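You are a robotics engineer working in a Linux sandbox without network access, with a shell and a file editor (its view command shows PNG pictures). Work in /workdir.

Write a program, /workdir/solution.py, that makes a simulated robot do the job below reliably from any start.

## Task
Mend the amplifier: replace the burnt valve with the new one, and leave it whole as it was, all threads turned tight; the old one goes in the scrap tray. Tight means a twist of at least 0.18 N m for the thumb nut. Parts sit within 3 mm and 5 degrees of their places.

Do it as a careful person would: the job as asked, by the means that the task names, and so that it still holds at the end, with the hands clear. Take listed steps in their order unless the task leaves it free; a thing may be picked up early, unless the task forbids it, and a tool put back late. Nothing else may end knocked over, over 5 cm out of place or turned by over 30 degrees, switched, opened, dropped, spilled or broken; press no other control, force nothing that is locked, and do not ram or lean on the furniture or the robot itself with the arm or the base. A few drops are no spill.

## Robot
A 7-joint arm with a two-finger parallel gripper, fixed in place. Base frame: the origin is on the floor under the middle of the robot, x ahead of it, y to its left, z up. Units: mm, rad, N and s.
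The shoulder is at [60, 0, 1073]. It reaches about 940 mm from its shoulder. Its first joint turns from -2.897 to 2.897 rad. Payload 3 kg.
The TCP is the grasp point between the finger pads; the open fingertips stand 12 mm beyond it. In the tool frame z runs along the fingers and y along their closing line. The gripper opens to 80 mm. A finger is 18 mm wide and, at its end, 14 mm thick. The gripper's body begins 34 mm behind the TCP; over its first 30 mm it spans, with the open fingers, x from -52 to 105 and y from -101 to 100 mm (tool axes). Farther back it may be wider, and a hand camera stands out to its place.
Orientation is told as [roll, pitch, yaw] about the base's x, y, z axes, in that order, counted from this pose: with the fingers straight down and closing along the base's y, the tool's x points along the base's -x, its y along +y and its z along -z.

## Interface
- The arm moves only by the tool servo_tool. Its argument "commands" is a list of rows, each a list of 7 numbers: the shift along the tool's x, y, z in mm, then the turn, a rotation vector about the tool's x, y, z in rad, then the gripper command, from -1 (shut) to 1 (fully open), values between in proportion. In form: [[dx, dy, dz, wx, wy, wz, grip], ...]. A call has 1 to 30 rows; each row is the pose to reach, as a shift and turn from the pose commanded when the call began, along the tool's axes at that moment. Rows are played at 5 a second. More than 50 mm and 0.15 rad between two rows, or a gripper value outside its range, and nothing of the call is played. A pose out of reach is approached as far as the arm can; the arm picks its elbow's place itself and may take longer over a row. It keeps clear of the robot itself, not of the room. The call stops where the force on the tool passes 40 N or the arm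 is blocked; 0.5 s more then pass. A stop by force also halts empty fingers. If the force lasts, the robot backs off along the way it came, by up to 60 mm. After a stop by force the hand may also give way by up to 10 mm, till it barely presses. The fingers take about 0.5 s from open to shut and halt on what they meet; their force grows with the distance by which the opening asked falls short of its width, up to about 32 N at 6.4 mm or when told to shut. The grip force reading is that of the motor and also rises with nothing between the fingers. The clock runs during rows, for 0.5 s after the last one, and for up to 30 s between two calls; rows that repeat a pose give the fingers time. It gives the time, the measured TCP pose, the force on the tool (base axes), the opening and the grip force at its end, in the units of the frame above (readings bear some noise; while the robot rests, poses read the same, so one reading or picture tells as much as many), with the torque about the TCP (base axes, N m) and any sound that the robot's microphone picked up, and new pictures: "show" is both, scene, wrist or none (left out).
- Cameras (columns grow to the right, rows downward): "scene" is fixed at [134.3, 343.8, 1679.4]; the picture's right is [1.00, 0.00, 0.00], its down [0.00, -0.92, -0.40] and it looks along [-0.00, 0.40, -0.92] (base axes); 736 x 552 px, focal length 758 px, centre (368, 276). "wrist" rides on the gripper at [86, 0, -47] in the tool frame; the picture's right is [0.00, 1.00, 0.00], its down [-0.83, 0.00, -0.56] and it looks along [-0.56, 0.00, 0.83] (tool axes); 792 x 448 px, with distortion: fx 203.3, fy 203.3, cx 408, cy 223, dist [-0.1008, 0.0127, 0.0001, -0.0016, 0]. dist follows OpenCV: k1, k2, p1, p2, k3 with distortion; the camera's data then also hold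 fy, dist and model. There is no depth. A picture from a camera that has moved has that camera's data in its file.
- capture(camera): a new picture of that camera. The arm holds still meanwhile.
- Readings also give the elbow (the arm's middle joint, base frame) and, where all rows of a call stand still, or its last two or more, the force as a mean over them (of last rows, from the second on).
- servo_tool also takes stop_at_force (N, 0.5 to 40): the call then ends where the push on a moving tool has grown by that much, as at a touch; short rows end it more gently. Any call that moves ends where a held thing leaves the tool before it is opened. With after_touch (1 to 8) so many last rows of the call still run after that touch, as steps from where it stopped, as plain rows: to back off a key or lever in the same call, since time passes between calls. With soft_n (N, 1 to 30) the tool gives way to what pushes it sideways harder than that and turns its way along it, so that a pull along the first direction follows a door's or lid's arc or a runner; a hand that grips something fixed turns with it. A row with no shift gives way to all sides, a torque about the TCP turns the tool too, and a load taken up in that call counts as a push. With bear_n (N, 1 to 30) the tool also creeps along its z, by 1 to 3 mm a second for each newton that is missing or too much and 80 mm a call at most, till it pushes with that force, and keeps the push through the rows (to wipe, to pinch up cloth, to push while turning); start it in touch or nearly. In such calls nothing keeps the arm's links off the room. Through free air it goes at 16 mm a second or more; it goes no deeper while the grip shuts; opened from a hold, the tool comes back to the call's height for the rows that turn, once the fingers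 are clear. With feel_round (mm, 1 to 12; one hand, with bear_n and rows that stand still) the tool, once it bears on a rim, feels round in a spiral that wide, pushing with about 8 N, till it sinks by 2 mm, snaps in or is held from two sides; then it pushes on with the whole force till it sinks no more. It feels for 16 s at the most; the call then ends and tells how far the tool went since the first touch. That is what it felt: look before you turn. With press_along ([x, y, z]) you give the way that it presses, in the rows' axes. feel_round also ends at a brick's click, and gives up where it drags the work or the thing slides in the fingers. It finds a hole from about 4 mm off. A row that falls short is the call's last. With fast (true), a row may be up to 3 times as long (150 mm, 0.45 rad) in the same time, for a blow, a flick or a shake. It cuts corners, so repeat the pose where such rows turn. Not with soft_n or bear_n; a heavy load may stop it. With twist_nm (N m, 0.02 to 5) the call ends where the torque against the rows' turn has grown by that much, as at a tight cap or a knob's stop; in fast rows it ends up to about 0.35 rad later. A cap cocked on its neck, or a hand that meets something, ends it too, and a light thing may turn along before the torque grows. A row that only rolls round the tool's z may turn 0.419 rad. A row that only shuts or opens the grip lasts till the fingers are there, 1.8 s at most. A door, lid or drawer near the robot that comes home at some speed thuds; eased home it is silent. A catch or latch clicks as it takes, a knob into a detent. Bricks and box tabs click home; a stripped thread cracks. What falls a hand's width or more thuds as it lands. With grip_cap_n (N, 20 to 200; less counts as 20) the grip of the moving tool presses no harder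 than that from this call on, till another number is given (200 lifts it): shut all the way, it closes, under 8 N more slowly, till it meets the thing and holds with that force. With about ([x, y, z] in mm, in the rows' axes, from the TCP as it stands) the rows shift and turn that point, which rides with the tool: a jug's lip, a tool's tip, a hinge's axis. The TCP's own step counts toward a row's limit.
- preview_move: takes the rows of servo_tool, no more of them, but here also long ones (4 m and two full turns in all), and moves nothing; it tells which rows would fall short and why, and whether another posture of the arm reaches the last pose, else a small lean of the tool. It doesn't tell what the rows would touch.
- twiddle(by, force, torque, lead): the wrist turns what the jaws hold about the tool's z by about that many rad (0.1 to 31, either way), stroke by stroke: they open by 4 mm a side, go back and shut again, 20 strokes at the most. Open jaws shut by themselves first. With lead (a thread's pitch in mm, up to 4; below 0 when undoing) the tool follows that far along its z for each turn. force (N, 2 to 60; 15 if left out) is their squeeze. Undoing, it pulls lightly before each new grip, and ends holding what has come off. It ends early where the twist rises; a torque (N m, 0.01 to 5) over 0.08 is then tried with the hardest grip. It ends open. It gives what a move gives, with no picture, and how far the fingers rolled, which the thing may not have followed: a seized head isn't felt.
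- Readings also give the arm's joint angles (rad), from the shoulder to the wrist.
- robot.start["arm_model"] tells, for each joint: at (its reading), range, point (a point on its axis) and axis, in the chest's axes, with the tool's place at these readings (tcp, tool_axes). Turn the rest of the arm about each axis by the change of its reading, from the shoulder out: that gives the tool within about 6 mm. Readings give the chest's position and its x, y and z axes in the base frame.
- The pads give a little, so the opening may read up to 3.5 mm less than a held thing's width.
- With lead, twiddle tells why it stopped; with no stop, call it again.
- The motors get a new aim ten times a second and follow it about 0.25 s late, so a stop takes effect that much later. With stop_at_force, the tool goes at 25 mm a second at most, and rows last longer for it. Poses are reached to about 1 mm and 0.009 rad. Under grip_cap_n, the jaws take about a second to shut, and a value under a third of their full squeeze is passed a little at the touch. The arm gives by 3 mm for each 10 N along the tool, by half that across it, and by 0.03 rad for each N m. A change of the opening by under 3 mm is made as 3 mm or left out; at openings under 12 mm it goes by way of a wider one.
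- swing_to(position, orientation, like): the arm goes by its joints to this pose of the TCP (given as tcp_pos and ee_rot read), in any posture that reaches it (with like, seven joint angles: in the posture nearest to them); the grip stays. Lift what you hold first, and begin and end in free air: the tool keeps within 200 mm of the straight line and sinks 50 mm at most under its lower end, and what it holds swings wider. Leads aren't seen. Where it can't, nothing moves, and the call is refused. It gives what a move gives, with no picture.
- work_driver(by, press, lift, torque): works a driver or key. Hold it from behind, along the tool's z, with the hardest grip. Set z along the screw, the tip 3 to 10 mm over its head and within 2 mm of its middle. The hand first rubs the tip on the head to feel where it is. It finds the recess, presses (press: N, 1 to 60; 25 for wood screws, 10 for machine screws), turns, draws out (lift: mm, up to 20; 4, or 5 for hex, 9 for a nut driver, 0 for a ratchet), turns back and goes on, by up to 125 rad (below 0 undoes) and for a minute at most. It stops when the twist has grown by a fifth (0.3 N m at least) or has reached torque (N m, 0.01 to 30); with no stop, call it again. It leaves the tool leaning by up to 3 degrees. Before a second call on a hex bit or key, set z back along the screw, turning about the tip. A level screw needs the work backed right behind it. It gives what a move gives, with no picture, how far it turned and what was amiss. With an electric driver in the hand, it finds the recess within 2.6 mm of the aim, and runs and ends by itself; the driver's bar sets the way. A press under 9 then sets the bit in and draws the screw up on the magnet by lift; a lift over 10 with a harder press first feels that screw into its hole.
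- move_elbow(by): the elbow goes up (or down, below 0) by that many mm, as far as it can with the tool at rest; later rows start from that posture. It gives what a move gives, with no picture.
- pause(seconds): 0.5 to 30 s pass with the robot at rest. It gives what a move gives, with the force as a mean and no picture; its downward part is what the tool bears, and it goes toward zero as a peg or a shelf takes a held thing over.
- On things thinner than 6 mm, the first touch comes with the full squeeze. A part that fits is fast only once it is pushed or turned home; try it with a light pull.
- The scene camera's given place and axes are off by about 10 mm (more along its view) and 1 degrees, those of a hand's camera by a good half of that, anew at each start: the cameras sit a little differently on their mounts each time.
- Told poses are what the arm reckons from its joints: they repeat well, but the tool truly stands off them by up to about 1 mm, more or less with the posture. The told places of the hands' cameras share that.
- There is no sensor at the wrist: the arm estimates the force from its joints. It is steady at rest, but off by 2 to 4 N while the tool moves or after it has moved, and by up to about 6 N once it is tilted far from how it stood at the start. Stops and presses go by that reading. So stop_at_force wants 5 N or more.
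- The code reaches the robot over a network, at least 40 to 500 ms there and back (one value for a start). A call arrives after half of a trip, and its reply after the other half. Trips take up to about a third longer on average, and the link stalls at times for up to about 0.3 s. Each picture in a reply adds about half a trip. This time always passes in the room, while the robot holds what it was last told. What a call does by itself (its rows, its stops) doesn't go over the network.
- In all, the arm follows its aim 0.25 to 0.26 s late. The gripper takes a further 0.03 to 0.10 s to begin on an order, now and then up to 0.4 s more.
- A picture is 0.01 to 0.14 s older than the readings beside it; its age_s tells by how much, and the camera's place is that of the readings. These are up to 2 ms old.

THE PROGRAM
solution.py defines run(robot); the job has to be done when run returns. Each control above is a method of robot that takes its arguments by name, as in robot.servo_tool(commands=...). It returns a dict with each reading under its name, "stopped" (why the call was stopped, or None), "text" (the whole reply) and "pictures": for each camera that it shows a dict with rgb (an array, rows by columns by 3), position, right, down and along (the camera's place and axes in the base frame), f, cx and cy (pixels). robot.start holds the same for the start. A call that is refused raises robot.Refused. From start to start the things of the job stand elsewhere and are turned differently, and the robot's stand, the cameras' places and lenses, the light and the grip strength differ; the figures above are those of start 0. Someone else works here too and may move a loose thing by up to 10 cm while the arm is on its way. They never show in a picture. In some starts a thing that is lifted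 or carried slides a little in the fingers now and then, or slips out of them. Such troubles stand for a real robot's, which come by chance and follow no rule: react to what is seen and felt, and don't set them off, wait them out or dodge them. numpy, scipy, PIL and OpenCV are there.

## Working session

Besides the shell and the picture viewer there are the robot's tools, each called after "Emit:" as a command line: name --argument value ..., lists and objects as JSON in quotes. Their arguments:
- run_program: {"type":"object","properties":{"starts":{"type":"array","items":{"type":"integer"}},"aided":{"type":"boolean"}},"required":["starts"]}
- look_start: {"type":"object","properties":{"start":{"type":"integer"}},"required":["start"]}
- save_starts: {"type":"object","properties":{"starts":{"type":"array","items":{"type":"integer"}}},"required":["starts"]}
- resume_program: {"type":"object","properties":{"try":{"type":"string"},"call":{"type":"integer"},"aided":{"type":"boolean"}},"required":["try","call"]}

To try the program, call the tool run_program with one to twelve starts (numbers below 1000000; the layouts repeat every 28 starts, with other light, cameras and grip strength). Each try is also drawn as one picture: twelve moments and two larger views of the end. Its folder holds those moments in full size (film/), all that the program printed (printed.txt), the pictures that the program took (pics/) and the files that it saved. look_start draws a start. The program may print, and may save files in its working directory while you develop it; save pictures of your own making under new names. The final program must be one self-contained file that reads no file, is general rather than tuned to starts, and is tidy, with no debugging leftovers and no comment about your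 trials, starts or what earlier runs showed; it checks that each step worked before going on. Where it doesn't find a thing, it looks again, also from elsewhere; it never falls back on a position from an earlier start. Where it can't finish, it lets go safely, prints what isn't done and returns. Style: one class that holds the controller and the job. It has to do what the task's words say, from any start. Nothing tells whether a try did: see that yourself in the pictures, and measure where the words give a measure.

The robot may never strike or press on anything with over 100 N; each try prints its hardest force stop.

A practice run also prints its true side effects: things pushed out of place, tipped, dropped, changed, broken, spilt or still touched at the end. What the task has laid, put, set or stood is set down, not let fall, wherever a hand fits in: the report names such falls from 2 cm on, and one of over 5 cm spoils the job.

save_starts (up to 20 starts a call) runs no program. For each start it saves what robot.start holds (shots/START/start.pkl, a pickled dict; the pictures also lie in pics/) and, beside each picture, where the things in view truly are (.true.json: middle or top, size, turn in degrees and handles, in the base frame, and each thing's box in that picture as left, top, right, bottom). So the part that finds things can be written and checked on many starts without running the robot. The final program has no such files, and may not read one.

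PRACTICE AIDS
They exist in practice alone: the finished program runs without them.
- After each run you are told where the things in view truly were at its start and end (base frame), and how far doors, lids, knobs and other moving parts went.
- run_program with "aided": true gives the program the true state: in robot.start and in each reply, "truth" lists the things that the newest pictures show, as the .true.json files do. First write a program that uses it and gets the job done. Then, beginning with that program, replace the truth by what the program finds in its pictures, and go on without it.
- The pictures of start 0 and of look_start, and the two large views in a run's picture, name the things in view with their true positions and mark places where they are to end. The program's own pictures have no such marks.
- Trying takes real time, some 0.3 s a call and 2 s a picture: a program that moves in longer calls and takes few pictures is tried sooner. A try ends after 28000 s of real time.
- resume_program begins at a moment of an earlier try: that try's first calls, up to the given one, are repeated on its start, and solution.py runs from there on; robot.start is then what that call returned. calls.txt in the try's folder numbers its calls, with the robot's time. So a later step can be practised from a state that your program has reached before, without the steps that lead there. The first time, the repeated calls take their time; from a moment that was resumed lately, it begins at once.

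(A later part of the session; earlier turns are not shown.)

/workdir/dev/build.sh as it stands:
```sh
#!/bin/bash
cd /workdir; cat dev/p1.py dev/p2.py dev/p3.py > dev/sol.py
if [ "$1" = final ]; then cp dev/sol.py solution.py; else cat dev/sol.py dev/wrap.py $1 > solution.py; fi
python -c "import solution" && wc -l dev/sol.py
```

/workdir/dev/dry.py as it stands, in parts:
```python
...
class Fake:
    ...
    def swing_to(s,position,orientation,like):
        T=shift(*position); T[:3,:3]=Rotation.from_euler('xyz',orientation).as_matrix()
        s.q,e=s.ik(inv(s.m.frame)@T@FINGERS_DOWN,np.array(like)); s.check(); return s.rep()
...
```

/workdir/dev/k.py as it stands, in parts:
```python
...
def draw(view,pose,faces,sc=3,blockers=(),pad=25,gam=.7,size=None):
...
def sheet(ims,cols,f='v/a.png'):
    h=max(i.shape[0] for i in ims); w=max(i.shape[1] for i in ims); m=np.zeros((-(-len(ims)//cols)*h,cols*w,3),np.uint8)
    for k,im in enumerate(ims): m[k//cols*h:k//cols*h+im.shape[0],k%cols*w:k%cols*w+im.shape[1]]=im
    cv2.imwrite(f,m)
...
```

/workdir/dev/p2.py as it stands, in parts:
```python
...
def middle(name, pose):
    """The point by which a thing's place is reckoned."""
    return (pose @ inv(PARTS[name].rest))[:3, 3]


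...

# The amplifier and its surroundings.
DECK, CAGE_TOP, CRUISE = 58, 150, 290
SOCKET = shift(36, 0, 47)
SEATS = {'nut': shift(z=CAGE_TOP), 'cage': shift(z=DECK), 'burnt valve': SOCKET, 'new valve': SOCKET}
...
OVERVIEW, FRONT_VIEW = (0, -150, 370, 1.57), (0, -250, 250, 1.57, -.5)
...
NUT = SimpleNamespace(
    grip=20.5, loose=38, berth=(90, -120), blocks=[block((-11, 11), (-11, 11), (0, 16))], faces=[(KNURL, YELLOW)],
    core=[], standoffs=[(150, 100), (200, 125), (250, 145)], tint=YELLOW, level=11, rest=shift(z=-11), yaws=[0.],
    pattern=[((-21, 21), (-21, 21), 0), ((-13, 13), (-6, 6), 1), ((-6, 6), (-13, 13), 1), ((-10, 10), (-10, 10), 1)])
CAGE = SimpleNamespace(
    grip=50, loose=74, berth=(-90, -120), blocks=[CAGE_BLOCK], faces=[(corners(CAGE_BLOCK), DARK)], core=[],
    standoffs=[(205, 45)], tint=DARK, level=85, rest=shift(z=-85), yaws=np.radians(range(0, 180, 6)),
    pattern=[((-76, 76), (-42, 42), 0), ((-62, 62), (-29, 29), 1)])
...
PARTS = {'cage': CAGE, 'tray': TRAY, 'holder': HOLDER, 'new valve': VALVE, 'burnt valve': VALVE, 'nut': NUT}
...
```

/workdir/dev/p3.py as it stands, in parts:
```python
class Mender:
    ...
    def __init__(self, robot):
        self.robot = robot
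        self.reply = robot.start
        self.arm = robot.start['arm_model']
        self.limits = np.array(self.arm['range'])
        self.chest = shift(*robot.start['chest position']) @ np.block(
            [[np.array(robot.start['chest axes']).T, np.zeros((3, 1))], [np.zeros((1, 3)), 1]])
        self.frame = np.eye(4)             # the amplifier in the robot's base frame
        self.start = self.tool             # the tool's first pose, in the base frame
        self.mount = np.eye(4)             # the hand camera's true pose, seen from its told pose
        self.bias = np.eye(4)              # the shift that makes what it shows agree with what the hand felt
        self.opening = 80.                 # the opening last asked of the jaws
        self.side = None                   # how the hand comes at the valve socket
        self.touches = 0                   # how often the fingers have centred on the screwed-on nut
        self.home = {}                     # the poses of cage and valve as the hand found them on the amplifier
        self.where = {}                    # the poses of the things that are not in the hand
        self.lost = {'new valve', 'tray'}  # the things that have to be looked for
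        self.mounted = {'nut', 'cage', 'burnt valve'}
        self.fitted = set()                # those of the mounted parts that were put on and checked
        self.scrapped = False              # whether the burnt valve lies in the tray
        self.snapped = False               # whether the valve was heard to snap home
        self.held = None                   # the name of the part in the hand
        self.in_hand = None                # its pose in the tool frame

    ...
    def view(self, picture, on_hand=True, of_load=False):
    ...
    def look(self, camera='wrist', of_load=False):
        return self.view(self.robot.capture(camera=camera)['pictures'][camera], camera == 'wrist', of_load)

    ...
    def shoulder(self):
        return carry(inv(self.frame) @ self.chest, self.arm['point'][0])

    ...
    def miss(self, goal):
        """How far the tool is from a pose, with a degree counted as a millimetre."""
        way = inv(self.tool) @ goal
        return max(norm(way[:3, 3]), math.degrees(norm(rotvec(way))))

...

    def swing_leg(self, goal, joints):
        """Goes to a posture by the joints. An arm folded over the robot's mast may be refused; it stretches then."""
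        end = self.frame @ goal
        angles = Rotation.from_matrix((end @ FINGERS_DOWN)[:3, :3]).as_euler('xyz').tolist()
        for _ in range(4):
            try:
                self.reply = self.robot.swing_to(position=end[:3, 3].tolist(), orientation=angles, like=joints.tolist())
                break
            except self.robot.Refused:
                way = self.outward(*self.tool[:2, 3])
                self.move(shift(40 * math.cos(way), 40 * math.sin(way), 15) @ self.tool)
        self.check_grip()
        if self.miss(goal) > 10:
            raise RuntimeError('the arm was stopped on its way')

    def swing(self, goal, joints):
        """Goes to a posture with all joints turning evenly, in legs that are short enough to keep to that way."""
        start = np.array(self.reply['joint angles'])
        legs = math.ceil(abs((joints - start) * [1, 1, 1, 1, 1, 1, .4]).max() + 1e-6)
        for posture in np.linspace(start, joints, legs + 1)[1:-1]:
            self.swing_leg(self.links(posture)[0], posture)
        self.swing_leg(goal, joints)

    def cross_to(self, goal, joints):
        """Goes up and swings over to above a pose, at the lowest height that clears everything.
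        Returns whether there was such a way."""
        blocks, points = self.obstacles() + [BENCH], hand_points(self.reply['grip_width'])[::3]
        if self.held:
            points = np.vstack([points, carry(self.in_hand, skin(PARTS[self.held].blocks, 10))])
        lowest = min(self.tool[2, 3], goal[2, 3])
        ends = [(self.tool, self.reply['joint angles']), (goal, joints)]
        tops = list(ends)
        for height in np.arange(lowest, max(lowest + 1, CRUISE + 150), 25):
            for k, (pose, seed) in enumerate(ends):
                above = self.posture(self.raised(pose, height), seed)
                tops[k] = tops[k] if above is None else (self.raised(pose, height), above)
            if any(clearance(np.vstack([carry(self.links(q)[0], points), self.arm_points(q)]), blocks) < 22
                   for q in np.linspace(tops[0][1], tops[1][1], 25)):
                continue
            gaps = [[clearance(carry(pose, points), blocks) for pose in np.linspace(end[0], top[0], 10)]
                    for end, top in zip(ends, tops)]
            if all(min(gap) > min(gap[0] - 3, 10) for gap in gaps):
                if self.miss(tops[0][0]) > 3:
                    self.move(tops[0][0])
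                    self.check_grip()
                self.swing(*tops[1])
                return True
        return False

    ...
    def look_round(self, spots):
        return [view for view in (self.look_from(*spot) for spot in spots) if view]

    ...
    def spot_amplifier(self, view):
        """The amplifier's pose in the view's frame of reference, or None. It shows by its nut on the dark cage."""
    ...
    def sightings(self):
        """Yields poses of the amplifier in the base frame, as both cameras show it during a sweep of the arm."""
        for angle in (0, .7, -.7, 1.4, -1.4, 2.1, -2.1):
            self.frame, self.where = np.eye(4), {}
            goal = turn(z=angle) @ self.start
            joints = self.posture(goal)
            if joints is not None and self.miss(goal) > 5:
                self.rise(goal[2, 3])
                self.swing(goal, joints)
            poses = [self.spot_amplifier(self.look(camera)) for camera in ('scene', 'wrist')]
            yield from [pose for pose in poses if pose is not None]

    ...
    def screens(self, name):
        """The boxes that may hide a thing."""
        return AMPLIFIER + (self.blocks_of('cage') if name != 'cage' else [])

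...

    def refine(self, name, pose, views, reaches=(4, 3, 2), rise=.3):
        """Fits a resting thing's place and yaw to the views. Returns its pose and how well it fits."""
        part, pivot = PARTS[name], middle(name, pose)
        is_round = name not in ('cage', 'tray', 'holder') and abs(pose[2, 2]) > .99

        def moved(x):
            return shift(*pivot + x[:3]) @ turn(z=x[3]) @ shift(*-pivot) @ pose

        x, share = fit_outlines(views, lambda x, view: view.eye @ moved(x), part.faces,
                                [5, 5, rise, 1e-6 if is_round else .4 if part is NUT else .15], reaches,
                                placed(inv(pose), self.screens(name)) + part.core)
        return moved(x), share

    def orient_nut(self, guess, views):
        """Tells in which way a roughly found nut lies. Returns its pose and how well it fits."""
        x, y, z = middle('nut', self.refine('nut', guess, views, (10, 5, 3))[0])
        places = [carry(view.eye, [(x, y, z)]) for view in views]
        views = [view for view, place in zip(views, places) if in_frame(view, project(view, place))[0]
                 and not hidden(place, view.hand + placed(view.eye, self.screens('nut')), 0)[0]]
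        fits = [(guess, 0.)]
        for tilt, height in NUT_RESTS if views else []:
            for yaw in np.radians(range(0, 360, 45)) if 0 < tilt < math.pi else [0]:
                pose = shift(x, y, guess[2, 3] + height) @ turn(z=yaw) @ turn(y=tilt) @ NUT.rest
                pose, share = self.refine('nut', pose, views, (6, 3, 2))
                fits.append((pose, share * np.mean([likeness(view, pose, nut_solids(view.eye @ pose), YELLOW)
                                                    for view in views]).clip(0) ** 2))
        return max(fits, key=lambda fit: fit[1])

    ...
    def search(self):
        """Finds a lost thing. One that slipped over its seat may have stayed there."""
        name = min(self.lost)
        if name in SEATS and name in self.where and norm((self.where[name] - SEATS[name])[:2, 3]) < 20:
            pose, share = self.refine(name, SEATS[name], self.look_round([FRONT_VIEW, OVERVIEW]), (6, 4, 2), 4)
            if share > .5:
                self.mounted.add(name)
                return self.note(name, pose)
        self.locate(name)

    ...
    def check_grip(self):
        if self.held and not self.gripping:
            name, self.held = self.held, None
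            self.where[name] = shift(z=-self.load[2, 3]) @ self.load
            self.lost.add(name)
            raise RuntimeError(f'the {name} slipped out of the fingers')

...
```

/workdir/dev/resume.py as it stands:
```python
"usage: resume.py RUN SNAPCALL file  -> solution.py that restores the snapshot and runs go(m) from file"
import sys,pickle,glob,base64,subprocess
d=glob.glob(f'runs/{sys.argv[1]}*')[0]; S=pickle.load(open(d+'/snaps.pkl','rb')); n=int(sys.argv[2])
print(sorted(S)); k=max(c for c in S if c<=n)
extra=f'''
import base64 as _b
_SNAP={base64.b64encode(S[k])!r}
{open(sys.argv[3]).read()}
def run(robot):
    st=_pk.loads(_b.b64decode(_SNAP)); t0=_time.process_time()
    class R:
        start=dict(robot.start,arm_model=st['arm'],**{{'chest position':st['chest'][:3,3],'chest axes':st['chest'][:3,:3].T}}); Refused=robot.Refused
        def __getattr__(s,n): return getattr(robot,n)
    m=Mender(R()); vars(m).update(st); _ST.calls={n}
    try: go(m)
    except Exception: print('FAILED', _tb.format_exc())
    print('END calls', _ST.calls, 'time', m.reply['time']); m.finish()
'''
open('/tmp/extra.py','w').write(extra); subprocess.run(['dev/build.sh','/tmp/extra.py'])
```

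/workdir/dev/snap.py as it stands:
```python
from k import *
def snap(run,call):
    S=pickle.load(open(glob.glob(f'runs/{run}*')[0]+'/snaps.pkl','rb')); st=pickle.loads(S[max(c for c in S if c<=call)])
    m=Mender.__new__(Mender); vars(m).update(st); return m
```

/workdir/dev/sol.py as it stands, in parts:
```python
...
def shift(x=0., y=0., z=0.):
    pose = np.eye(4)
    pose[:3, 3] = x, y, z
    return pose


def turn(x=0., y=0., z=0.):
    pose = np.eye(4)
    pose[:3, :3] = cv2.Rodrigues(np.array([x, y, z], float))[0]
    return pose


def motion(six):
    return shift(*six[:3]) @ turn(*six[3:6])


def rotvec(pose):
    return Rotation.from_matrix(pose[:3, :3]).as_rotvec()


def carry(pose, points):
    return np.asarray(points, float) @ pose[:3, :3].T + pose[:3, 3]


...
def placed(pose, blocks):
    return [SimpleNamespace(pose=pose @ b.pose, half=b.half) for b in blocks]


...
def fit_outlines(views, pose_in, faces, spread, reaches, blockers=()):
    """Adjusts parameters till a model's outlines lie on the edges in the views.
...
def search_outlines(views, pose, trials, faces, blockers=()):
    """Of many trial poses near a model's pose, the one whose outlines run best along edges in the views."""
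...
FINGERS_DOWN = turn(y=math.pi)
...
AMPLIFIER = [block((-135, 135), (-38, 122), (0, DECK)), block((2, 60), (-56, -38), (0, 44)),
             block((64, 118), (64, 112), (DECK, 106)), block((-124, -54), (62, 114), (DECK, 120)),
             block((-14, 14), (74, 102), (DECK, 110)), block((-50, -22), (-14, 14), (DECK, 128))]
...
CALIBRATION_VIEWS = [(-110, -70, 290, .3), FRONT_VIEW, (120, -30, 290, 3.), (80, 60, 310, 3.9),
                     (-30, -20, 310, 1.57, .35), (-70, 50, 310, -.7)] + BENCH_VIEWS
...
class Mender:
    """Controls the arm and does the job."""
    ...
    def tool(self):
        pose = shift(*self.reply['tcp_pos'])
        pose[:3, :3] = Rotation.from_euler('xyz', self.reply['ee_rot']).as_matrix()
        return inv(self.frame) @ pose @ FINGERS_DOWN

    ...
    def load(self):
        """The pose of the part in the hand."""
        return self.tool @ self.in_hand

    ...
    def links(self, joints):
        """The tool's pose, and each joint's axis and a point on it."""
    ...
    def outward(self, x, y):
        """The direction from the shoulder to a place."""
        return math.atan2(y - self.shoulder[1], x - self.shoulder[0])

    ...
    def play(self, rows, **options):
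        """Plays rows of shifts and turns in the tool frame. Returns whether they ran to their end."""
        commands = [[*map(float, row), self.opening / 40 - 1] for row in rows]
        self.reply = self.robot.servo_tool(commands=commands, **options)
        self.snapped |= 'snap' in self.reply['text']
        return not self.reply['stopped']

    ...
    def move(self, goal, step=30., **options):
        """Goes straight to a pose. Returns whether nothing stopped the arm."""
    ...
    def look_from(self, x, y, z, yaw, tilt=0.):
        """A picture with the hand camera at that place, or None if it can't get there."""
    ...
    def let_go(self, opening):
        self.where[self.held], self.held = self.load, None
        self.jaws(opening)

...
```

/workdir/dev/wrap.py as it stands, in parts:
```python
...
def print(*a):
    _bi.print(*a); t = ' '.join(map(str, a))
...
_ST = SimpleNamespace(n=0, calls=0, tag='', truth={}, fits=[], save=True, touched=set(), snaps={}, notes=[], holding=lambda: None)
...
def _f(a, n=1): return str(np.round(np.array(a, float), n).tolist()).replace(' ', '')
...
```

View /workdir/v/a.png

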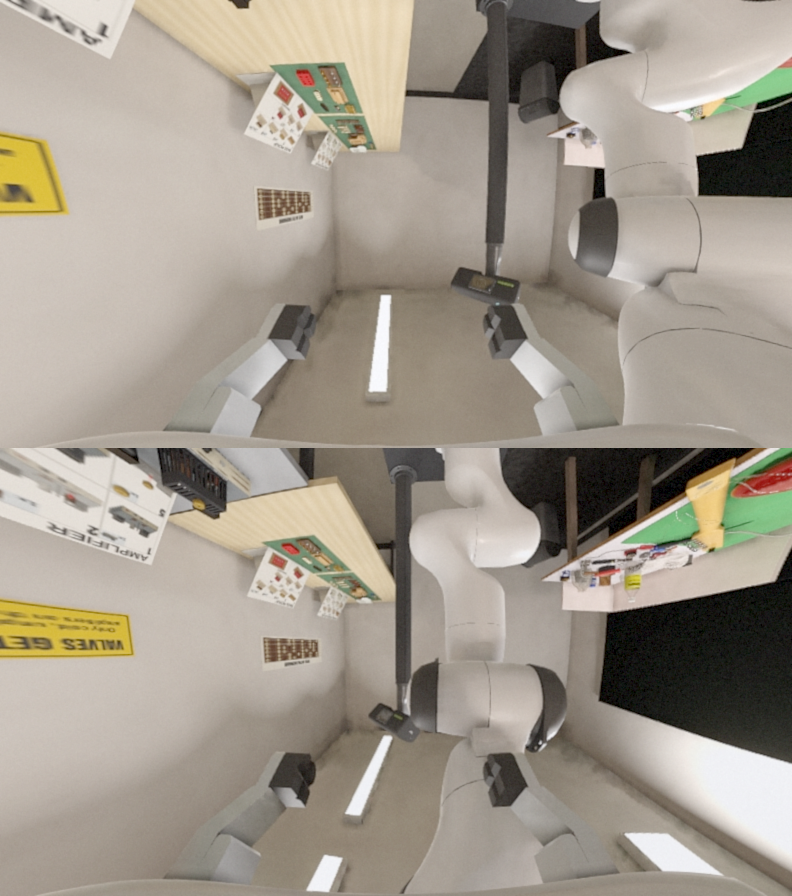

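```bash
cd /workdir; cat > /tmp/t.py <<'E'
import json,numpy as np,cv2
def ray(f,px):
    c=json.load(open(f)); K=np.array([[c['f'],0,c['cx']],[0,c.get('fy',c['f']),c['cy']],[0,0,1.]]); 
    n=cv2.undistortPoints(np.array(px,float).reshape(1,1,2),K,np.array(c['dist'])).ravel()
    return np.array(c['position']),n[0]*np.array(c['right'])+n[1]*np.array(c['down'])+np.array(c['along'])
for a,b in (((485,287),(393,275)),((495,8),(403,22)),((494,243),(403,235))):
    (o,d),(p,e)=ray('runs/048_start0/pics/004_wrist.json',a),ray('runs/048_start0/pics/006_wrist.json',b)
    t=np.linalg.lstsq(np.c_[d,-e],p-o,rcond=None)[0]; print(np.round(o+d*t[0]),np.round(p+e*t[1]))
E
python /tmp/t.py
```

```text
[-136.  212. 1542.] [-132.  213. 1550.]
[-174.  175.  749.] [-156.  179.  729.]
[-159.  183. 1421.] [-159.  183. 1420.]
```

```bash
cd /workdir; cat > /tmp/extra.py <<'E'
def run(robot):
    m = Mender(robot)
    def go(q):
        q = np.array(q, float); e = m.links(q)[0]
        try:
            m.reply = robot.swing_to(position=e[:3, 3].tolist(), like=q.tolist(), orientation=Rotation.from_matrix((e @ FINGERS_DOWN)[:3, :3]).as_euler('xyz').tolist())
            print('ok', _f(q, 2), m.reply['joint angles'], m.reply['tcp_pos'], m.reply['stopped'], m.reply['force']); return True
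        except robot.Refused as x: print('no', _f(q, 2), x); return False
    Q = lambda: np.array(m.reply['joint angles'])
    for k in range(4):
        if go(Q() + [.3, 0, 0, 0, 0, 0, 0]): break
        w = m.outward(*m.tool[:2, 3]) + 1.57
        m.move(shift(40 * math.cos(w), 40 * math.sin(w)) @ m.tool); print('servo', m.reply['joint angles'], m.reply['tcp_pos'], m.reply['elbow'])
    q = Q(); up = np.array([q[0], -.1, q[2], .4, 0, .3, q[6]])
    for p in np.linspace(q, up, 4)[1:]: go(p)
    q = Q(); up[[0, 2, 6]] = 1., 0, 0
    for p in np.linspace(q, up, 3)[1:]: go(p)
    for p in np.linspace(Q(), [1., -.1, 0, 2., 0, 1.25, 0], 4)[1:]: go(p)
E
dev/build.sh /tmp/extra.py
```

```text
1495 dev/sol.py
```

Emit:
run_program --starts '[56,16]' --aided true

```text
start 56: the program ran to its end; ended at 18 s after 13 calls; force stops 0; side effects: none; picture: runs/049_start56/film.png
truly, at the start (base frame, mm): valve cage middle [40.0, 706.0, 844.0], turned 0.0 degrees; rectifier middle [4.0, 706.0, 828.0], turned 0.0 degrees; new valve middle [121.0, 600.0, 755.0], turned -27.0 degrees; thumb nut middle [40.0, 706.0, 898.0], turned 0.0 degrees; burnt valve middle [76.0, 706.0, 833.0], turned 0.0 degrees; scrap top [295.0, 753.0, 744.0], turned 0.0 degrees
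truly, at the end (base frame, mm): valve cage middle [40.0, 706.0, 844.0], turned 0.0 degrees; rectifier middle [4.0, 706.0, 828.0], turned 0.0 degrees; new valve middle [121.0, 600.0, 755.0], turned -27.0 degrees; thumb nut middle [40.0, 706.0, 898.0], turned 0.0 degrees; burnt valve middle [76.0, 706.0, 833.0], turned 0.0 degrees; scrap top [295.0, 753.0, 744.0], turned 0.0 degrees; valve holder middle [260.0, 608.0, 749.0], turned 0.0 degrees
no [1.29,-0.7,0.83,2.15,0.5,1.51,1.65] it found no way there; nothing moved
servo [1.021, -0.737, 0.862, 2.147, 0.536, 1.531, 1.712] [-192.0, 349.9, 1193.0] [-83.0, -114.0, 1343.2]
no [1.32,-0.74,0.86,2.15,0.54,1.53,1.71] it found no way there; nothing moved
servo [1.059, -0.773, 0.888, 2.138, 0.574, 1.555, 1.773] [-225.0, 325.9, 1192.9] [-86.0, -128.9, 1334.9]
ok [1.36,-0.77,0.89,2.14,0.57,1.56,1.77] [1.351, -0.785, 0.89, 2.14, 0.581, 1.559, 1.77] [-307.8, 227.6, 1193.3] None [0.2, 0.0, 0.7]
ok [1.35,-0.56,0.89,1.56,0.39,1.14,1.77] [1.33, -0.569, 0.894, 1.557, 0.414, 1.147, 1.754] [-420.1, 272.5, 1485.1] None [0.2, -2.4, 0.5]
ok [1.35,-0.33,0.89,0.98,0.19,0.72,1.77] [1.328, -0.34, 0.89, 0.986, 0.236, 0.716, 1.751] [-355.7, 213.7, 1810.3] None [2.1, -3.1, 1.5]
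ok [1.35,-0.1,0.89,0.4,0.0,0.3,1.77] [1.189, -0.117, 0.963, 0.389, 0.127, 0.311, 1.733] [-97.5, 83.7, 1999.2] None [1.9, -3.3, 2.6]
ok [1.09,-0.11,0.48,0.39,0.06,0.31,0.87] [1.063, -0.11, 0.497, 0.393, 0.079, 0.311, 0.869] [14.3, 130.6, 2005.7] None [1.5, -4.3, 3.6]
ok [1.0,-0.1,0.0,0.4,0.0,0.3,0.0] [0.894, -0.122, 0.061, 0.438, 0.056, 0.284, -0.012] [130.3, 109.0, 2007.5] None [1.9, -4.2, 3.0]
ok [0.93,-0.11,0.04,0.96,0.04,0.61,-0.01] [0.862, -0.119, 0.098, 0.967, 0.054, 0.595, -0.016] [322.7, 393.2, 1825.5] None [-0.7, -0.5, 3.1]
ok [0.96,-0.11,0.02,1.48,0.02,0.93,-0.0] [0.826, -0.11, 0.148, 1.48, 0.037, 0.929, -0.012] [400.5, 519.3, 1480.6] None [-1.2, -0.2, 1.0]
ok [1.0,-0.1,0.0,2.0,0.0,1.25,0.0] [0.951, -0.101, 0.049, 2.002, 0.002, 1.248, 0.0] [344.3, 443.3, 1141.0] None [0.8, 0.8, 2.1]

start 16: the program ran to its end; ended at 15 s after 9 calls; force stops 0; side effects: none; picture: runs/049_start16/film.png
truly, at the start (base frame, mm): valve cage middle [90.0, 656.0, 844.0], turned 0.0 degrees; rectifier middle [54.0, 656.0, 828.0], turned 0.0 degrees; new valve middle [149.0, 535.0, 755.0], turned -15.0 degrees; thumb nut middle [90.0, 656.0, 898.0], turned 0.0 degrees; burnt valve middle [126.0, 656.0, 833.0], turned 0.0 degrees; scrap top [345.0, 703.0, 744.0], turned 0.0 degrees
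truly, at the end (base frame, mm): valve cage middle [90.0, 656.0, 844.0], turned 0.0 degrees; rectifier middle [54.0, 656.0, 828.0], turned 0.0 degrees; new valve middle [149.0, 535.0, 755.0], turned -15.0 degrees; thumb nut middle [90.0, 656.0, 898.0], turned 0.0 degrees; burnt valve middle [126.0, 656.0, 833.0], turned 0.0 degrees; scrap top [345.0, 703.0, 744.0], turned 0.0 degrees; valve holder middle [310.0, 558.0, 749.0], turned 0.0 degrees
ok [1.45,-0.6,0.84,2.22,0.44,1.38,1.8] [1.431, -0.618, 0.85, 2.213, 0.452, 1.384, 1.792] [-289.0, 270.7, 1158.1] None [0.9, 1.0, 0.3]
no [1.43,-0.45,0.85,1.61,0.3,1.02,1.79] it found no way there; nothing moved
ok [1.43,-0.27,0.85,1.0,0.15,0.66,1.79] [1.382, -0.288, 0.867, 1.002, 0.194, 0.667, 1.777] [-348.5, 241.3, 1809.9] None [0.7, -1.3, -3.6]
ok [1.43,-0.1,0.85,0.4,0.0,0.3,1.79] [1.281, -0.143, 0.846, 0.422, 0.222, 0.298, 1.724] [-97.7, 76.9, 1999.7] None [0.0, -0.6, -2.2]
ok [1.14,-0.12,0.42,0.41,0.11,0.3,0.86] [1.155, -0.127, 0.407, 0.421, 0.105, 0.297, 0.869] [16.9, 126.1, 2007.0] None [-1.3, 0.1, -1.8]
ok [1.0,-0.1,0.0,0.4,0.0,0.3,0.0] [0.979, -0.122, 0.014, 0.442, 0.016, 0.281, -0.007] [130.0, 108.9, 2007.8] None [-1.3, 1.1, -1.2]
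ok [0.99,-0.11,0.01,0.96,0.01,0.6,-0.0] [0.939, -0.117, 0.049, 0.97, 0.017, 0.592, -0.007] [316.9, 398.9, 1824.6] None [-2.6, 2.2, 0.6]
ok [0.99,-0.11,0.0,1.48,0.01,0.93,-0.0] [0.892, -0.108, 0.098, 1.478, 0.021, 0.929, -0.007] [396.2, 522.3, 1480.4] None [-0.8, 1.5, -0.2]
ok [1.0,-0.1,0.0,2.0,0.0,1.25,0.0] [0.853, -0.101, 0.141, 2.002, 0.016, 1.25, -0.009] [344.2, 443.3, 1141.5] None [2.0, 1.1, 0.1]
```

```bash
cd /workdir; cat runs/049_start56/printed.txt runs/049_start16/printed.txt | cut -c1-220
```

```text
no [1.29,-0.7,0.83,2.15,0.5,1.51,1.65] it found no way there; nothing moved
servo [1.021, -0.737, 0.862, 2.147, 0.536, 1.531, 1.712] [-192.0, 349.9, 1193.0] [-83.0, -114.0, 1343.2]
no [1.32,-0.74,0.86,2.15,0.54,1.53,1.71] it found no way there; nothing moved
servo [1.059, -0.773, 0.888, 2.138, 0.574, 1.555, 1.773] [-225.0, 325.9, 1192.9] [-86.0, -128.9, 1334.9]
ok [1.36,-0.77,0.89,2.14,0.57,1.56,1.77] [1.351, -0.785, 0.89, 2.14, 0.581, 1.559, 1.77] [-307.8, 227.6, 1193.3] None [0.2, 0.0, 0.7]
ok [1.35,-0.56,0.89,1.56,0.39,1.14,1.77] [1.33, -0.569, 0.894, 1.557, 0.414, 1.147, 1.754] [-420.1, 272.5, 1485.1] None [0.2, -2.4, 0.5]
ok [1.35,-0.33,0.89,0.98,0.19,0.72,1.77] [1.328, -0.34, 0.89, 0.986, 0.236, 0.716, 1.751] [-355.7, 213.7, 1810.3] None [2.1, -3.1, 1.5]
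ok [1.35,-0.1,0.89,0.4,0.0,0.3,1.77] [1.189, -0.117, 0.963, 0.389, 0.127, 0.311, 1.733] [-97.5, 83.7, 1999.2] None [1.9, -3.3, 2.6]
ok [1.09,-0.11,0.48,0.39,0.06,0.31,0.87] [1.063, -0.11, 0.497, 0.393, 0.079, 0.311, 0.869] [14.3, 130.6, 2005.7] None [1.5, -4.3, 3.6]
ok [1.0,-0.1,0.0,0.4,0.0,0.3,0.0] [0.894, -0.122, 0.061, 0.438, 0.056, 0.284, -0.012] [130.3, 109.0, 2007.5] None [1.9, -4.2, 3.0]
ok [0.93,-0.11,0.04,0.96,0.04,0.61,-0.01] [0.862, -0.119, 0.098, 0.967, 0.054, 0.595, -0.016] [322.7, 393.2, 1825.5] None [-0.7, -0.5, 3.1]
ok [0.96,-0.11,0.02,1.48,0.02,0.93,-0.0] [0.826, -0.11, 0.148, 1.48, 0.037, 0.929, -0.012] [400.5, 519.3, 1480.6] None [-1.2, -0.2, 1.0]
ok [1.0,-0.1,0.0,2.0,0.0,1.25,0.0] [0.951, -0.101, 0.049, 2.002, 0.002, 1.248, 0.0] [344.3, 443.3, 1141.0] None [0.8, 0.8, 2.1]
ok [1.45,-0.6,0.84,2.22,0.44,1.38,1.8] [1.431, -0.618, 0.85, 2.213, 0.452, 1.384, 1.792] [-289.0, 270.7, 1158.1] None [0.9, 1.0, 0.3]
no [1.43,-0.45,0.85,1.61,0.3,1.02,1.79] it found no way there; nothing moved
ok [1.43,-0.27,0.85,1.0,0.15,0.66,1.79] [1.382, -0.288, 0.867, 1.002, 0.194, 0.667, 1.777] [-348.5, 241.3, 1809.9] None [0.7, -1.3, -3.6]
ok [1.43,-0.1,0.85,0.4,0.0,0.3,1.79] [1.281, -0.143, 0.846, 0.422, 0.222, 0.298, 1.724] [-97.7, 76.9, 1999.7] None [0.0, -0.6, -2.2]
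ok [1.14,-0.12,0.42,0.41,0.11,0.3,0.86] [1.155, -0.127, 0.407, 0.421, 0.105, 0.297, 0.869] [16.9, 126.1, 2007.0] None [-1.3, 0.1, -1.8]
ok [1.0,-0.1,0.0,0.4,0.0,0.3,0.0] [0.979, -0.122, 0.014, 0.442, 0.016, 0.281, -0.007] [130.0, 108.9, 2007.8] None [-1.3, 1.1, -1.2]
ok [0.99,-0.11,0.01,0.96,0.01,0.6,-0.0] [0.939, -0.117, 0.049, 0.97, 0.017, 0.592, -0.007] [316.9, 398.9, 1824.6] None [-2.6, 2.2, 0.6]
ok [0.99,-0.11,0.0,1.48,0.01,0.93,-0.0] [0.892, -0.108, 0.098, 1.478, 0.021, 0.929, -0.007] [396.2, 522.3, 1480.4] None [-0.8, 1.5, -0.2]
ok [1.0,-0.1,0.0,2.0,0.0,1.25,0.0] [0.853, -0.101, 0.141, 2.002, 0.016, 1.25, -0.009] [344.2, 443.3, 1141.5] None [2.0, 1.1, 0.1]
```

```bash
cd /workdir; python - <<'E'
s=open('dev/p3.py').read()
a=s.index("    def swing_leg(self"); b=s.index("    def cross_to(self")
s=s[:a]+'''    def swing(self, joints, goal=None):
        """Goes to a posture with all joints turning evenly, in legs that are short enough to keep to that way.
        A goal is the exact pose at which to end."""
        start = np.array(self.reply['joint angles'])
        legs = math.ceil(abs((joints - start) * [1, 1, 1, 1, 1, 1, .4]).max() + 1e-6)
        for leg, like in enumerate(np.linspace(start, joints, legs + 1)[1:], 1):
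            pose = self.links(like)[0] if goal is None or leg < legs else goal
            end = self.frame @ pose
            self.reply = self.robot.swing_to(
                position=end[:3, 3].tolist(), like=like.tolist(),
                orientation=Rotation.from_matrix((end @ FINGERS_DOWN)[:3, :3]).as_euler('xyz').tolist())
            self.check_grip()
            if self.miss(pose) > 10:
                raise RuntimeError('the arm was stopped on its way')

    def leave_mast(self):
        """Takes the forearm away from the robot's mast, if it is near. From behind the mast it comes over the top."""
        elbow, wrist = carry(self.frame, self.links(self.reply['joint angles'])[2])[[3, 5]] @ (1, 1j, 0)
        mast = (complex(*MAST) - elbow) * abs(wrist - elbow) / (wrist - elbow)  # along the forearm, and to its left
        if mast.real < 100 or mast.imag > 100:
            return
        behind = mast.imag < 20
        self.move(shift(*self.shoulder) @ turn(z=.3 if behind else -.3) @ shift(*-self.shoulder) @ self.tool)
        if behind:
            aside = np.array(self.reply['joint angles']) + (.3, 0, 0, 0, 0, 0, 0)
            for joints in (aside, np.where((1, 0, 1, 0, 0, 0, 1), aside, (0, *UPRIGHT)), (1, *UPRIGHT), (1, *LOOKOUT)):
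                self.swing(np.array(joints))

'''+s[b:]
s=s.replace("self.swing(*tops[1])","self.swing(tops[1][1], tops[1][0])")
a=s.index("        for angle in (0, .7, -.7"); b=s.index("            poses = [self.spot_amplifier(self.look(camera))")
s=s[:a]+'''        self.leave_mast()
        for azimuth in (None, 1.4, .7, 0, -.7, -1.4):
            self.frame, self.where = np.eye(4), {}
            if azimuth is not None:
                self.rise(self.shoulder[2] + 50)
                self.swing(np.array((azimuth, *LOOKOUT)))
'''+s[b:]
s=s.replace("        self.start = self.tool             # the tool's first pose, in the base frame\n","")
a=s.index("    def refine(self"); b=s.index("    def orient_nut(")
s=s[:a]+'''    def refine(self, name, pose, views, reaches=(4, 3, 2), perched=False):
        """Fits a thing's place and yaw to the views, and its height and tilt if it may be perched on something.
        Returns its pose and how well it fits."""
        part, pivot = PARTS[name], middle(name, pose)
        is_round = name not in ('cage', 'tray', 'holder') and abs(pose[2, 2]) > .99
        rise, tilt = (10, .1) if perched else (.3, 1e-6)

        def moved(x):
            return shift(*pivot + x[:3]) @ turn(*x[3:]) @ shift(*-pivot) @ pose

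        x, share = fit_outlines(views, lambda x, view: view.eye @ moved(x), part.faces,
                                [5, 5, rise, tilt, tilt, 1e-6 if is_round else .4 if part is NUT else .15], reaches,
                                placed(inv(pose), self.screens(name)) + part.core)
        return moved(x), share

'''+s[b:]
s=s.replace("self.look_round([FRONT_VIEW, OVERVIEW]), (6, 4, 2), 4)","self.look_round([FRONT_VIEW, OVERVIEW]), (16, 8, 4, 2), True)")
open('dev/p3.py','w').write(s)
s=open('dev/p2.py').read()
s=s.replace("""
# The amplifier and its surroundings.""","""MAST = (-159, 180)  # where the robot's own mast stands, in the base frame
LOOKOUT, UPRIGHT = (-.3, 0, 2.1, 0, 1.3, 0), (-.1, 0, .4, 0, .3, 0)  # postures, without the first joint

# The amplifier and its surroundings.""")
open('dev/p2.py','w').write(s)
E
dev/build.sh; cat > /tmp/t.py <<'E'
import sys; sys.path.insert(0,'dev')
from snap import *
P=load('043_start67'); m=snap('043_start67',79); ims=[]
for calls in ((81,83),(112,114),(77,79),(81,83,85,87)):
  V=[p.v for p in P if p.call in calls]
  if not V: continue
  for g,re in ((0,(16,8,4,2)),(8,(16,8,4,2)),(15,(16,8,4,2)),(15,(20,14,8,4,2,2))):
    pose,sh=m.refine('cage',shift(z=g)@SEATS['cage'],V,re,True); print(calls,g,round(sh,2),carry(m.frame@pose,(0,0,46)),np.degrees(rotvec(pose)))
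  ims+=[draw(v,v.eye@pose,CAGE.faces,size=380) for v in V[:2]]
sheet(ims,4)
E
python /tmp/t.py
```

```text
1502 dev/sol.py
(81, 83) 0 0.39 [173.09 683.09 847.28] [-4.91  5.1   1.97]
(81, 83) 8 0.41 [171.22 681.65 861.5 ] [ 2.08  1.77 10.2 ]
(81, 83) 15 0.6 [177.94 686.47 858.69] [ 4.46 -0.88 -0.04]
(81, 83) 15 0.39 [171.38 681.59 861.41] [ 2.2   2.04 10.32]
(112, 114) 0 0.34 [173.94 683.7  848.96] [-5.24  4.77  4.6 ]
(112, 114) 8 0.36 [169.13 680.82 862.6 ] [0.39 1.88 9.08]
(112, 114) 15 0.41 [171.82 681.84 861.48] [2.65 1.7  9.56]
(112, 114) 15 0.4 [171.01 681.27 861.9 ] [ 1.8   2.24 10.91]
(77, 79) 0 0.39 [173.67 679.65 855.55] [-7.55 -3.   -1.72]
(77, 79) 8 0.39 [172.95 679.62 856.24] [-7.02 -1.49 -0.77]
(77, 79) 15 0.4 [172.51 679.26 856.82] [-6.29 -1.1  -0.33]
(77, 79) 15 0.39 [172.8  679.47 856.5 ] [-6.8  -1.22 -0.55]
(81, 83, 85, 87) 0 0.36 [168.12 679.36 850.96] [1.24 5.32 1.51]
(81, 83, 85, 87) 8 0.49 [168.77 677.2  857.02] [ 1.9  -0.75  0.03]
(81, 83, 85, 87) 15 0.42 [170.31 676.07 860.2 ] [ 1.5  -4.3   0.58]
(81, 83, 85, 87) 15 0.49 [169.06 676.92 856.96] [ 1.9  -1.28  0.03]
```

View /workdir/v/a.png

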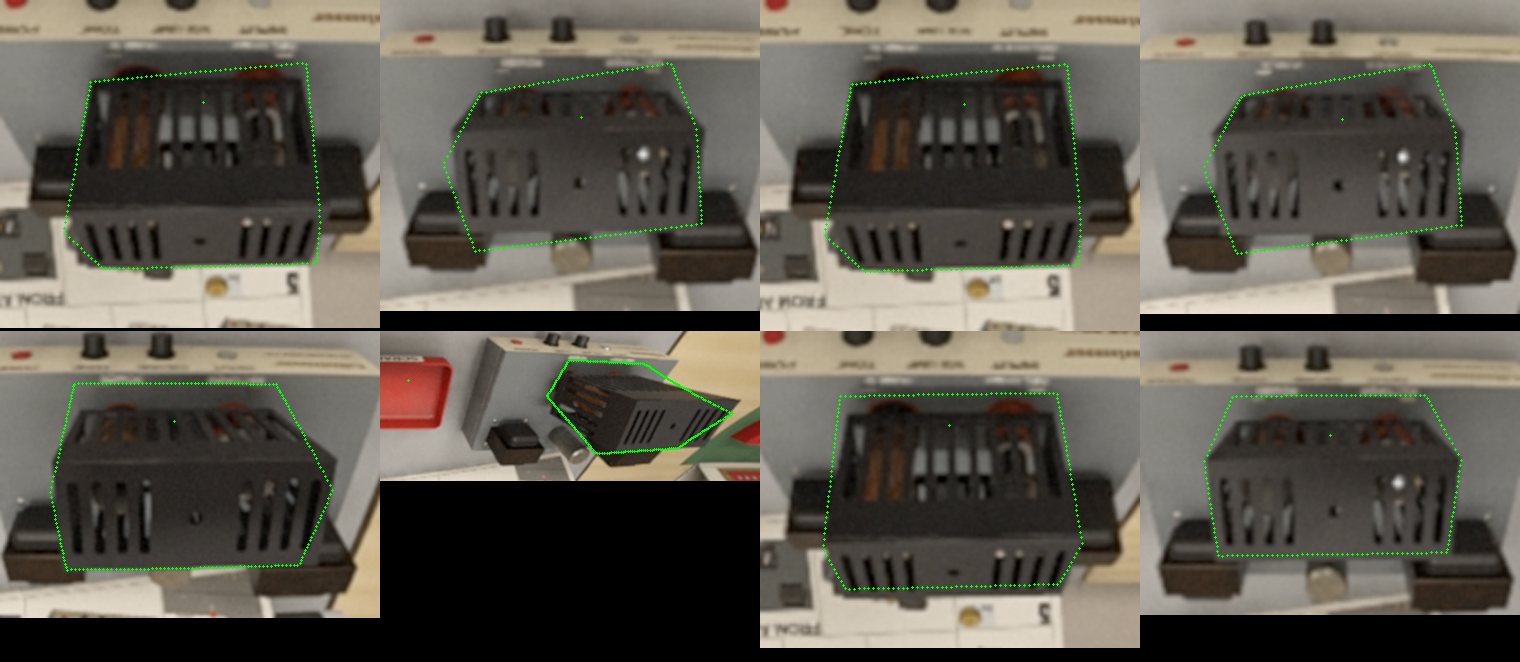

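```bash
cd /workdir; grep -n "^[0-9]* t" runs/043_start66/printed.txt | sed -n 1,12p; grep -h "slipped\|left the tool" runs/0[34]*/printed.txt | grep -c '^ *!'
cat > /tmp/go.py <<'E'
import os
def go(m):
    top = m.tool; out = []
    for d in (DS):
        m.move(shift(-.7 * d, -d) @ top); m.let_go(60); m.play(np.zeros((5, 6))); m.move(shift(z=60) @ m.tool)
        m.where['cage'] = SEATS['cage'] @ shift(z=40)
        for spot in (FRONT_VIEW, OVERVIEW, CALIBRATION_VIEWS[0], CALIBRATION_VIEWS[2]): m.look_from(*spot)
        t = _ST.truth['valve cage']; print(d, _f(carry(inv(m.frame), t['centre'])), t)
E

```

```text
1:0 t0 > find_amplifier []
6:22 t40 > plan_side []
7:22 t40 > unscrew_nut []
20:50 t266 > park []
24:61 t289 > take_cage []
28:72 t304 > park []
32:80 t318 > pull_valve []
33:80 t318 > survey []
42:103 t365 > scrap_valve []
49:118 t387 > take_valve []
50:118 t387 > locate ['new valve']
60:134 t431 > fit_valve []
10
```

```bash
cd /workdir; cp /tmp/go.py dev/drop_t.py; cat > dev/drop.sh <<'E'
sed "s/(DS)/[$1]/" dev/drop_t.py > /tmp/go.py; python dev/resume.py 043_start66 72 /tmp/go.py > /dev/null
E
bash dev/drop.sh 10
```

```text
(no output)
```

Emit:
resume_program --try "043_start66" --call 72 --aided true

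```text
start 66: the program ran to its end; ended at 323 s after 13 calls; force stops 0; side effects: none; picture: runs/050_start66/film.png
truly, at the start (base frame, mm): valve cage middle [245.0, 612.0, 844.0], turned -45.0 degrees; rectifier middle [219.0, 638.0, 828.0], turned -45.0 degrees; new valve middle [284.0, 337.0, 755.0], turned -127.0 degrees; thumb nut middle [245.0, 612.0, 898.0], turned -45.0 degrees; burnt valve middle [270.0, 587.0, 833.0], turned -45.0 degrees; scrap top [458.0, 465.0, 744.0], turned -45.0 degrees; valve holder middle [331.0, 387.0, 749.0], turned -45.0 degrees; scrap tray middle [458.0, 465.0, 755.0], turned -45.0 degrees
truly, at the end (base frame, mm): valve cage middle [239.0, 612.0, 858.0], turned -52.0 degrees; rectifier middle [219.0, 638.0, 828.0], turned -45.0 degrees; new valve middle [284.0, 337.0, 755.0], turned -127.0 degrees; thumb nut middle [216.0, 449.0, 748.0], turned -88.0 degrees; burnt valve middle [270.0, 587.0, 833.0], turned -45.0 degrees; amplifier chassis middle [269.0, 637.0, 821.0], turned -45.0 degrees; valve holder middle [331.0, 387.0, 749.0], turned -45.0 degrees; scrap tray middle [458.0, 465.0, 755.0], turned -45.0 degrees; leaflet middle [521.0, 806.0, 873.0], turned -53.0 degrees
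   MOVED valve cage 0 [244. 611. 978.] -> 73 [232. 609. 979.] -45.0 0
   ! 74 servo_tool None ['heard: thud'] [232.8, 608.7, 1009.6] 60.0
   74 let_go tool [-6.3,-11.2,269.9]
10 [-4.2,-4.5,118.3] {'name': 'valve cage', 'centre': [239.0, 612.0, 858.0], 'size': [120.0, 54.0, 92.0], 'yaw': -52.0, 'tilt': 14, 'foot_top_z': [798.0, 917.0], 'call': 85}
END calls 85 time 323.4
```

```bash
cd /workdir; bash dev/drop.sh 25
```

```text
(no output)
```

Emit:
resume_program --try "043_start66" --call 72 --aided true

```text
start 66: the program ran to its end; ended at 324 s after 13 calls; force stops 0; side effects: va cage on the floor; picture: runs/051_start66/film.png
truly, at the start (base frame, mm): valve cage middle [245.0, 612.0, 844.0], turned -45.0 degrees; rectifier middle [219.0, 638.0, 828.0], turned -45.0 degrees; new valve middle [284.0, 337.0, 755.0], turned -127.0 degrees; thumb nut middle [245.0, 612.0, 898.0], turned -45.0 degrees; burnt valve middle [270.0, 587.0, 833.0], turned -45.0 degrees; scrap top [458.0, 465.0, 744.0], turned -45.0 degrees; valve holder middle [331.0, 387.0, 749.0], turned -45.0 degrees; scrap tray middle [458.0, 465.0, 755.0], turned -45.0 degrees
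truly, at the end (base frame, mm): rectifier middle [219.0, 638.0, 828.0], turned -45.0 degrees; new valve middle [284.0, 337.0, 755.0], turned -127.0 degrees; thumb nut middle [216.0, 449.0, 748.0], turned -88.0 degrees; burnt valve middle [270.0, 587.0, 833.0], turned -45.0 degrees; amplifier chassis middle [269.0, 637.0, 821.0], turned -45.0 degrees; valve holder middle [331.0, 387.0, 749.0], turned -45.0 degrees; scrap tray middle [458.0, 465.0, 755.0], turned -45.0 degrees; leaflet middle [521.0, 806.0, 873.0], turned -53.0 degrees
   MOVED valve cage 0 [244. 611. 978.] -> 73 [215. 606. 979.] -45.0 0
   74 let_go tool [-17.0,-26.0,269.8]
   MOVED valve cage 74 [-31. 400. 497.] -> 75 [-109.  475.   46.] -154.0 180
   ! 75 servo_tool None ['heard: thud'] [214.7, 605.8, 1009.4] 60.0
25 [-153.2,-347.5,-693.7] {'name': 'valve cage', 'centre': [-109.0, 475.0, 46.0], 'size': [120.0, 54.0, 92.0], 'yaw': -154.0, 'tilt': 180, 'foot_top_z': [0.0, 92.0], 'call': 85}
END calls 85 time 323.4
```

```bash
cd /workdir; bash dev/drop.sh 50
```

```text
(no output)
```

Emit:
resume_program --try "043_start66" --call 72 --aided true

```text
start 66: the program ran to its end; ended at 324 s after 13 calls; force stops 0; side effects: none; picture: runs/052_start66/film.png
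truly, at the start (base frame, mm): valve cage middle [245.0, 612.0, 844.0], turned -45.0 degrees; rectifier middle [219.0, 638.0, 828.0], turned -45.0 degrees; new valve middle [284.0, 337.0, 755.0], turned -127.0 degrees; thumb nut middle [245.0, 612.0, 898.0], turned -45.0 degrees; burnt valve middle [270.0, 587.0, 833.0], turned -45.0 degrees; scrap top [458.0, 465.0, 744.0], turned -45.0 degrees; valve holder middle [331.0, 387.0, 749.0], turned -45.0 degrees; scrap tray middle [458.0, 465.0, 755.0], turned -45.0 degrees
truly, at the end (base frame, mm): valve cage middle [156.0, 556.0, 767.0], turned -45.0 degrees; rectifier middle [219.0, 638.0, 828.0], turned -45.0 degrees; new valve middle [284.0, 337.0, 755.0], turned -127.0 degrees; thumb nut middle [216.0, 449.0, 748.0], turned -88.0 degrees; burnt valve middle [270.0, 587.0, 833.0], turned -45.0 degrees; amplifier chassis middle [269.0, 637.0, 821.0], turned -45.0 degrees; valve holder middle [331.0, 387.0, 749.0], turned -45.0 degrees; scrap tray middle [458.0, 465.0, 755.0], turned -45.0 degrees; leaflet middle [521.0, 806.0, 873.0], turned -53.0 degrees
   MOVED valve cage 0 [244. 611. 978.] -> 73 [185. 601. 978.] -45.0 0
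   ! 74 servo_tool None ['heard: thud'] [185.3, 600.0, 1009.3] 60.0
   74 let_go tool [-33.7,-50.9,269.6]
50 [-23.3,-102.8,27.3] {'name': 'valve cage', 'centre': [156.0, 556.0, 767.0], 'size': [120.0, 54.0, 92.0], 'yaw': -45.0, 'tilt': 90, 'foot_top_z': [740.0, 794.0], 'call': 85}
END calls 85 time 324.0
```

```bash
cd /workdir; cat > /tmp/t.py <<'E'
import sys; sys.path.insert(0,'dev')
from snap import *
ims=[]
def perch(m,name,views,seed=0):
    part=PARTS[name]; pose=SEATS[name]; rng=np.random.default_rng(seed)
    for size in (1,.5,.25):
        pivot=shift(*carry(pose,part.blocks[-1].pose[:3,3]))
        trials=np.array([pivot@motion(x)@inv(pivot)@pose for x in rng.normal(size=(3000,6))*size*(4,4,10,.12,.12,.07)])
        pose=search_outlines(views,pose,trials,part.faces,placed(inv(pose),AMPLIFIER))
    return m.refine(name,pose,views,(4,3,2),True)
for run,calls in (('043_start67',(81,83)),('043_start67',(77,81,83,85,87)),('050_start66',(0,1)),('050_start66',(0,1,2,3)),('052_start66',(0,1,2,3))):
    P=load(run); m=snap('043_start67' if '67' in run else '043_start66',72)
    V=[p.v for k,p in enumerate(P) if p.call in calls or len(P)<9 and k in calls]; t=[p.truth['valve cage'] for p in P if 'valve cage' in p.truth][-1]
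    print(run,len(V),t['centre'],t['yaw'],t['tilt'])
    for seed in range(3):
        t0=time.time(); pose,sh=perch(m,'cage',V,seed); print('  ',round(sh,2),carry(m.frame@pose,(0,0,46)),np.degrees(rotvec(pose)),round(time.time()-t0,1))
    ims+=[draw(v,v.eye@pose,CAGE.faces,size=300) for v in V[:4]]
sheet(ims,4)
E
python /tmp/t.py
```

```text
043_start67 2 [173.0, 682.0, 859.0] -45.0 12
   0.57 [176.65 688.42 858.27] [ 3.91 -3.99 -3.12] 0.5
   0.58 [180.76 686.39 856.48] [3.59 2.58 1.74] 0.4
   0.57 [180.79 686.47 856.38] [3.49 2.61 1.77] 0.5
043_start67 5 [173.0, 682.0, 859.0] -45.0 12
   0.77 [173.87 682.44 859.92] [12.37 -0.84  0.1 ] 0.5
   0.37 [168.37 680.35 849.78] [2.1  6.78 2.11] 0.6
   0.77 [173.87 682.44 859.92] [12.37 -0.84  0.1 ] 0.6
050_start66 2 [239.0, 612.0, 858.0] -52.0 14
   0.51 [249.1  617.62 853.31] [-3.43 -7.62 -6.92] 0.4
   0.69 [240.82 612.16 856.76] [ 9.58 -9.85 -6.21] 0.4
   0.68 [235.3  608.93 858.46] [ 17.   -11.37  -6.14] 0.4
050_start66 4 [239.0, 612.0, 858.0] -52.0 14
   0.8 [240.08 612.53 857.35] [  9.48 -10.67  -6.71] 0.5
   0.31 [243.8  608.58 850.03] [13.85  4.55 -2.67] 0.5
   0.8 [240.07 612.53 857.35] [  9.48 -10.68  -6.72] 0.6
052_start66 4 [156.0, 556.0, 767.0] -45.0 90
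   0.22 [254.96 623.96 841.14] [-1.89 10.44  4.16] 0.8
   0.22 [260.52 616.56 845.36] [-2.45 -2.5  -0.93] 0.8
   0.18 [251.07 618.72 852.37] [-1.92 -6.37 -6.11] 0.8
```

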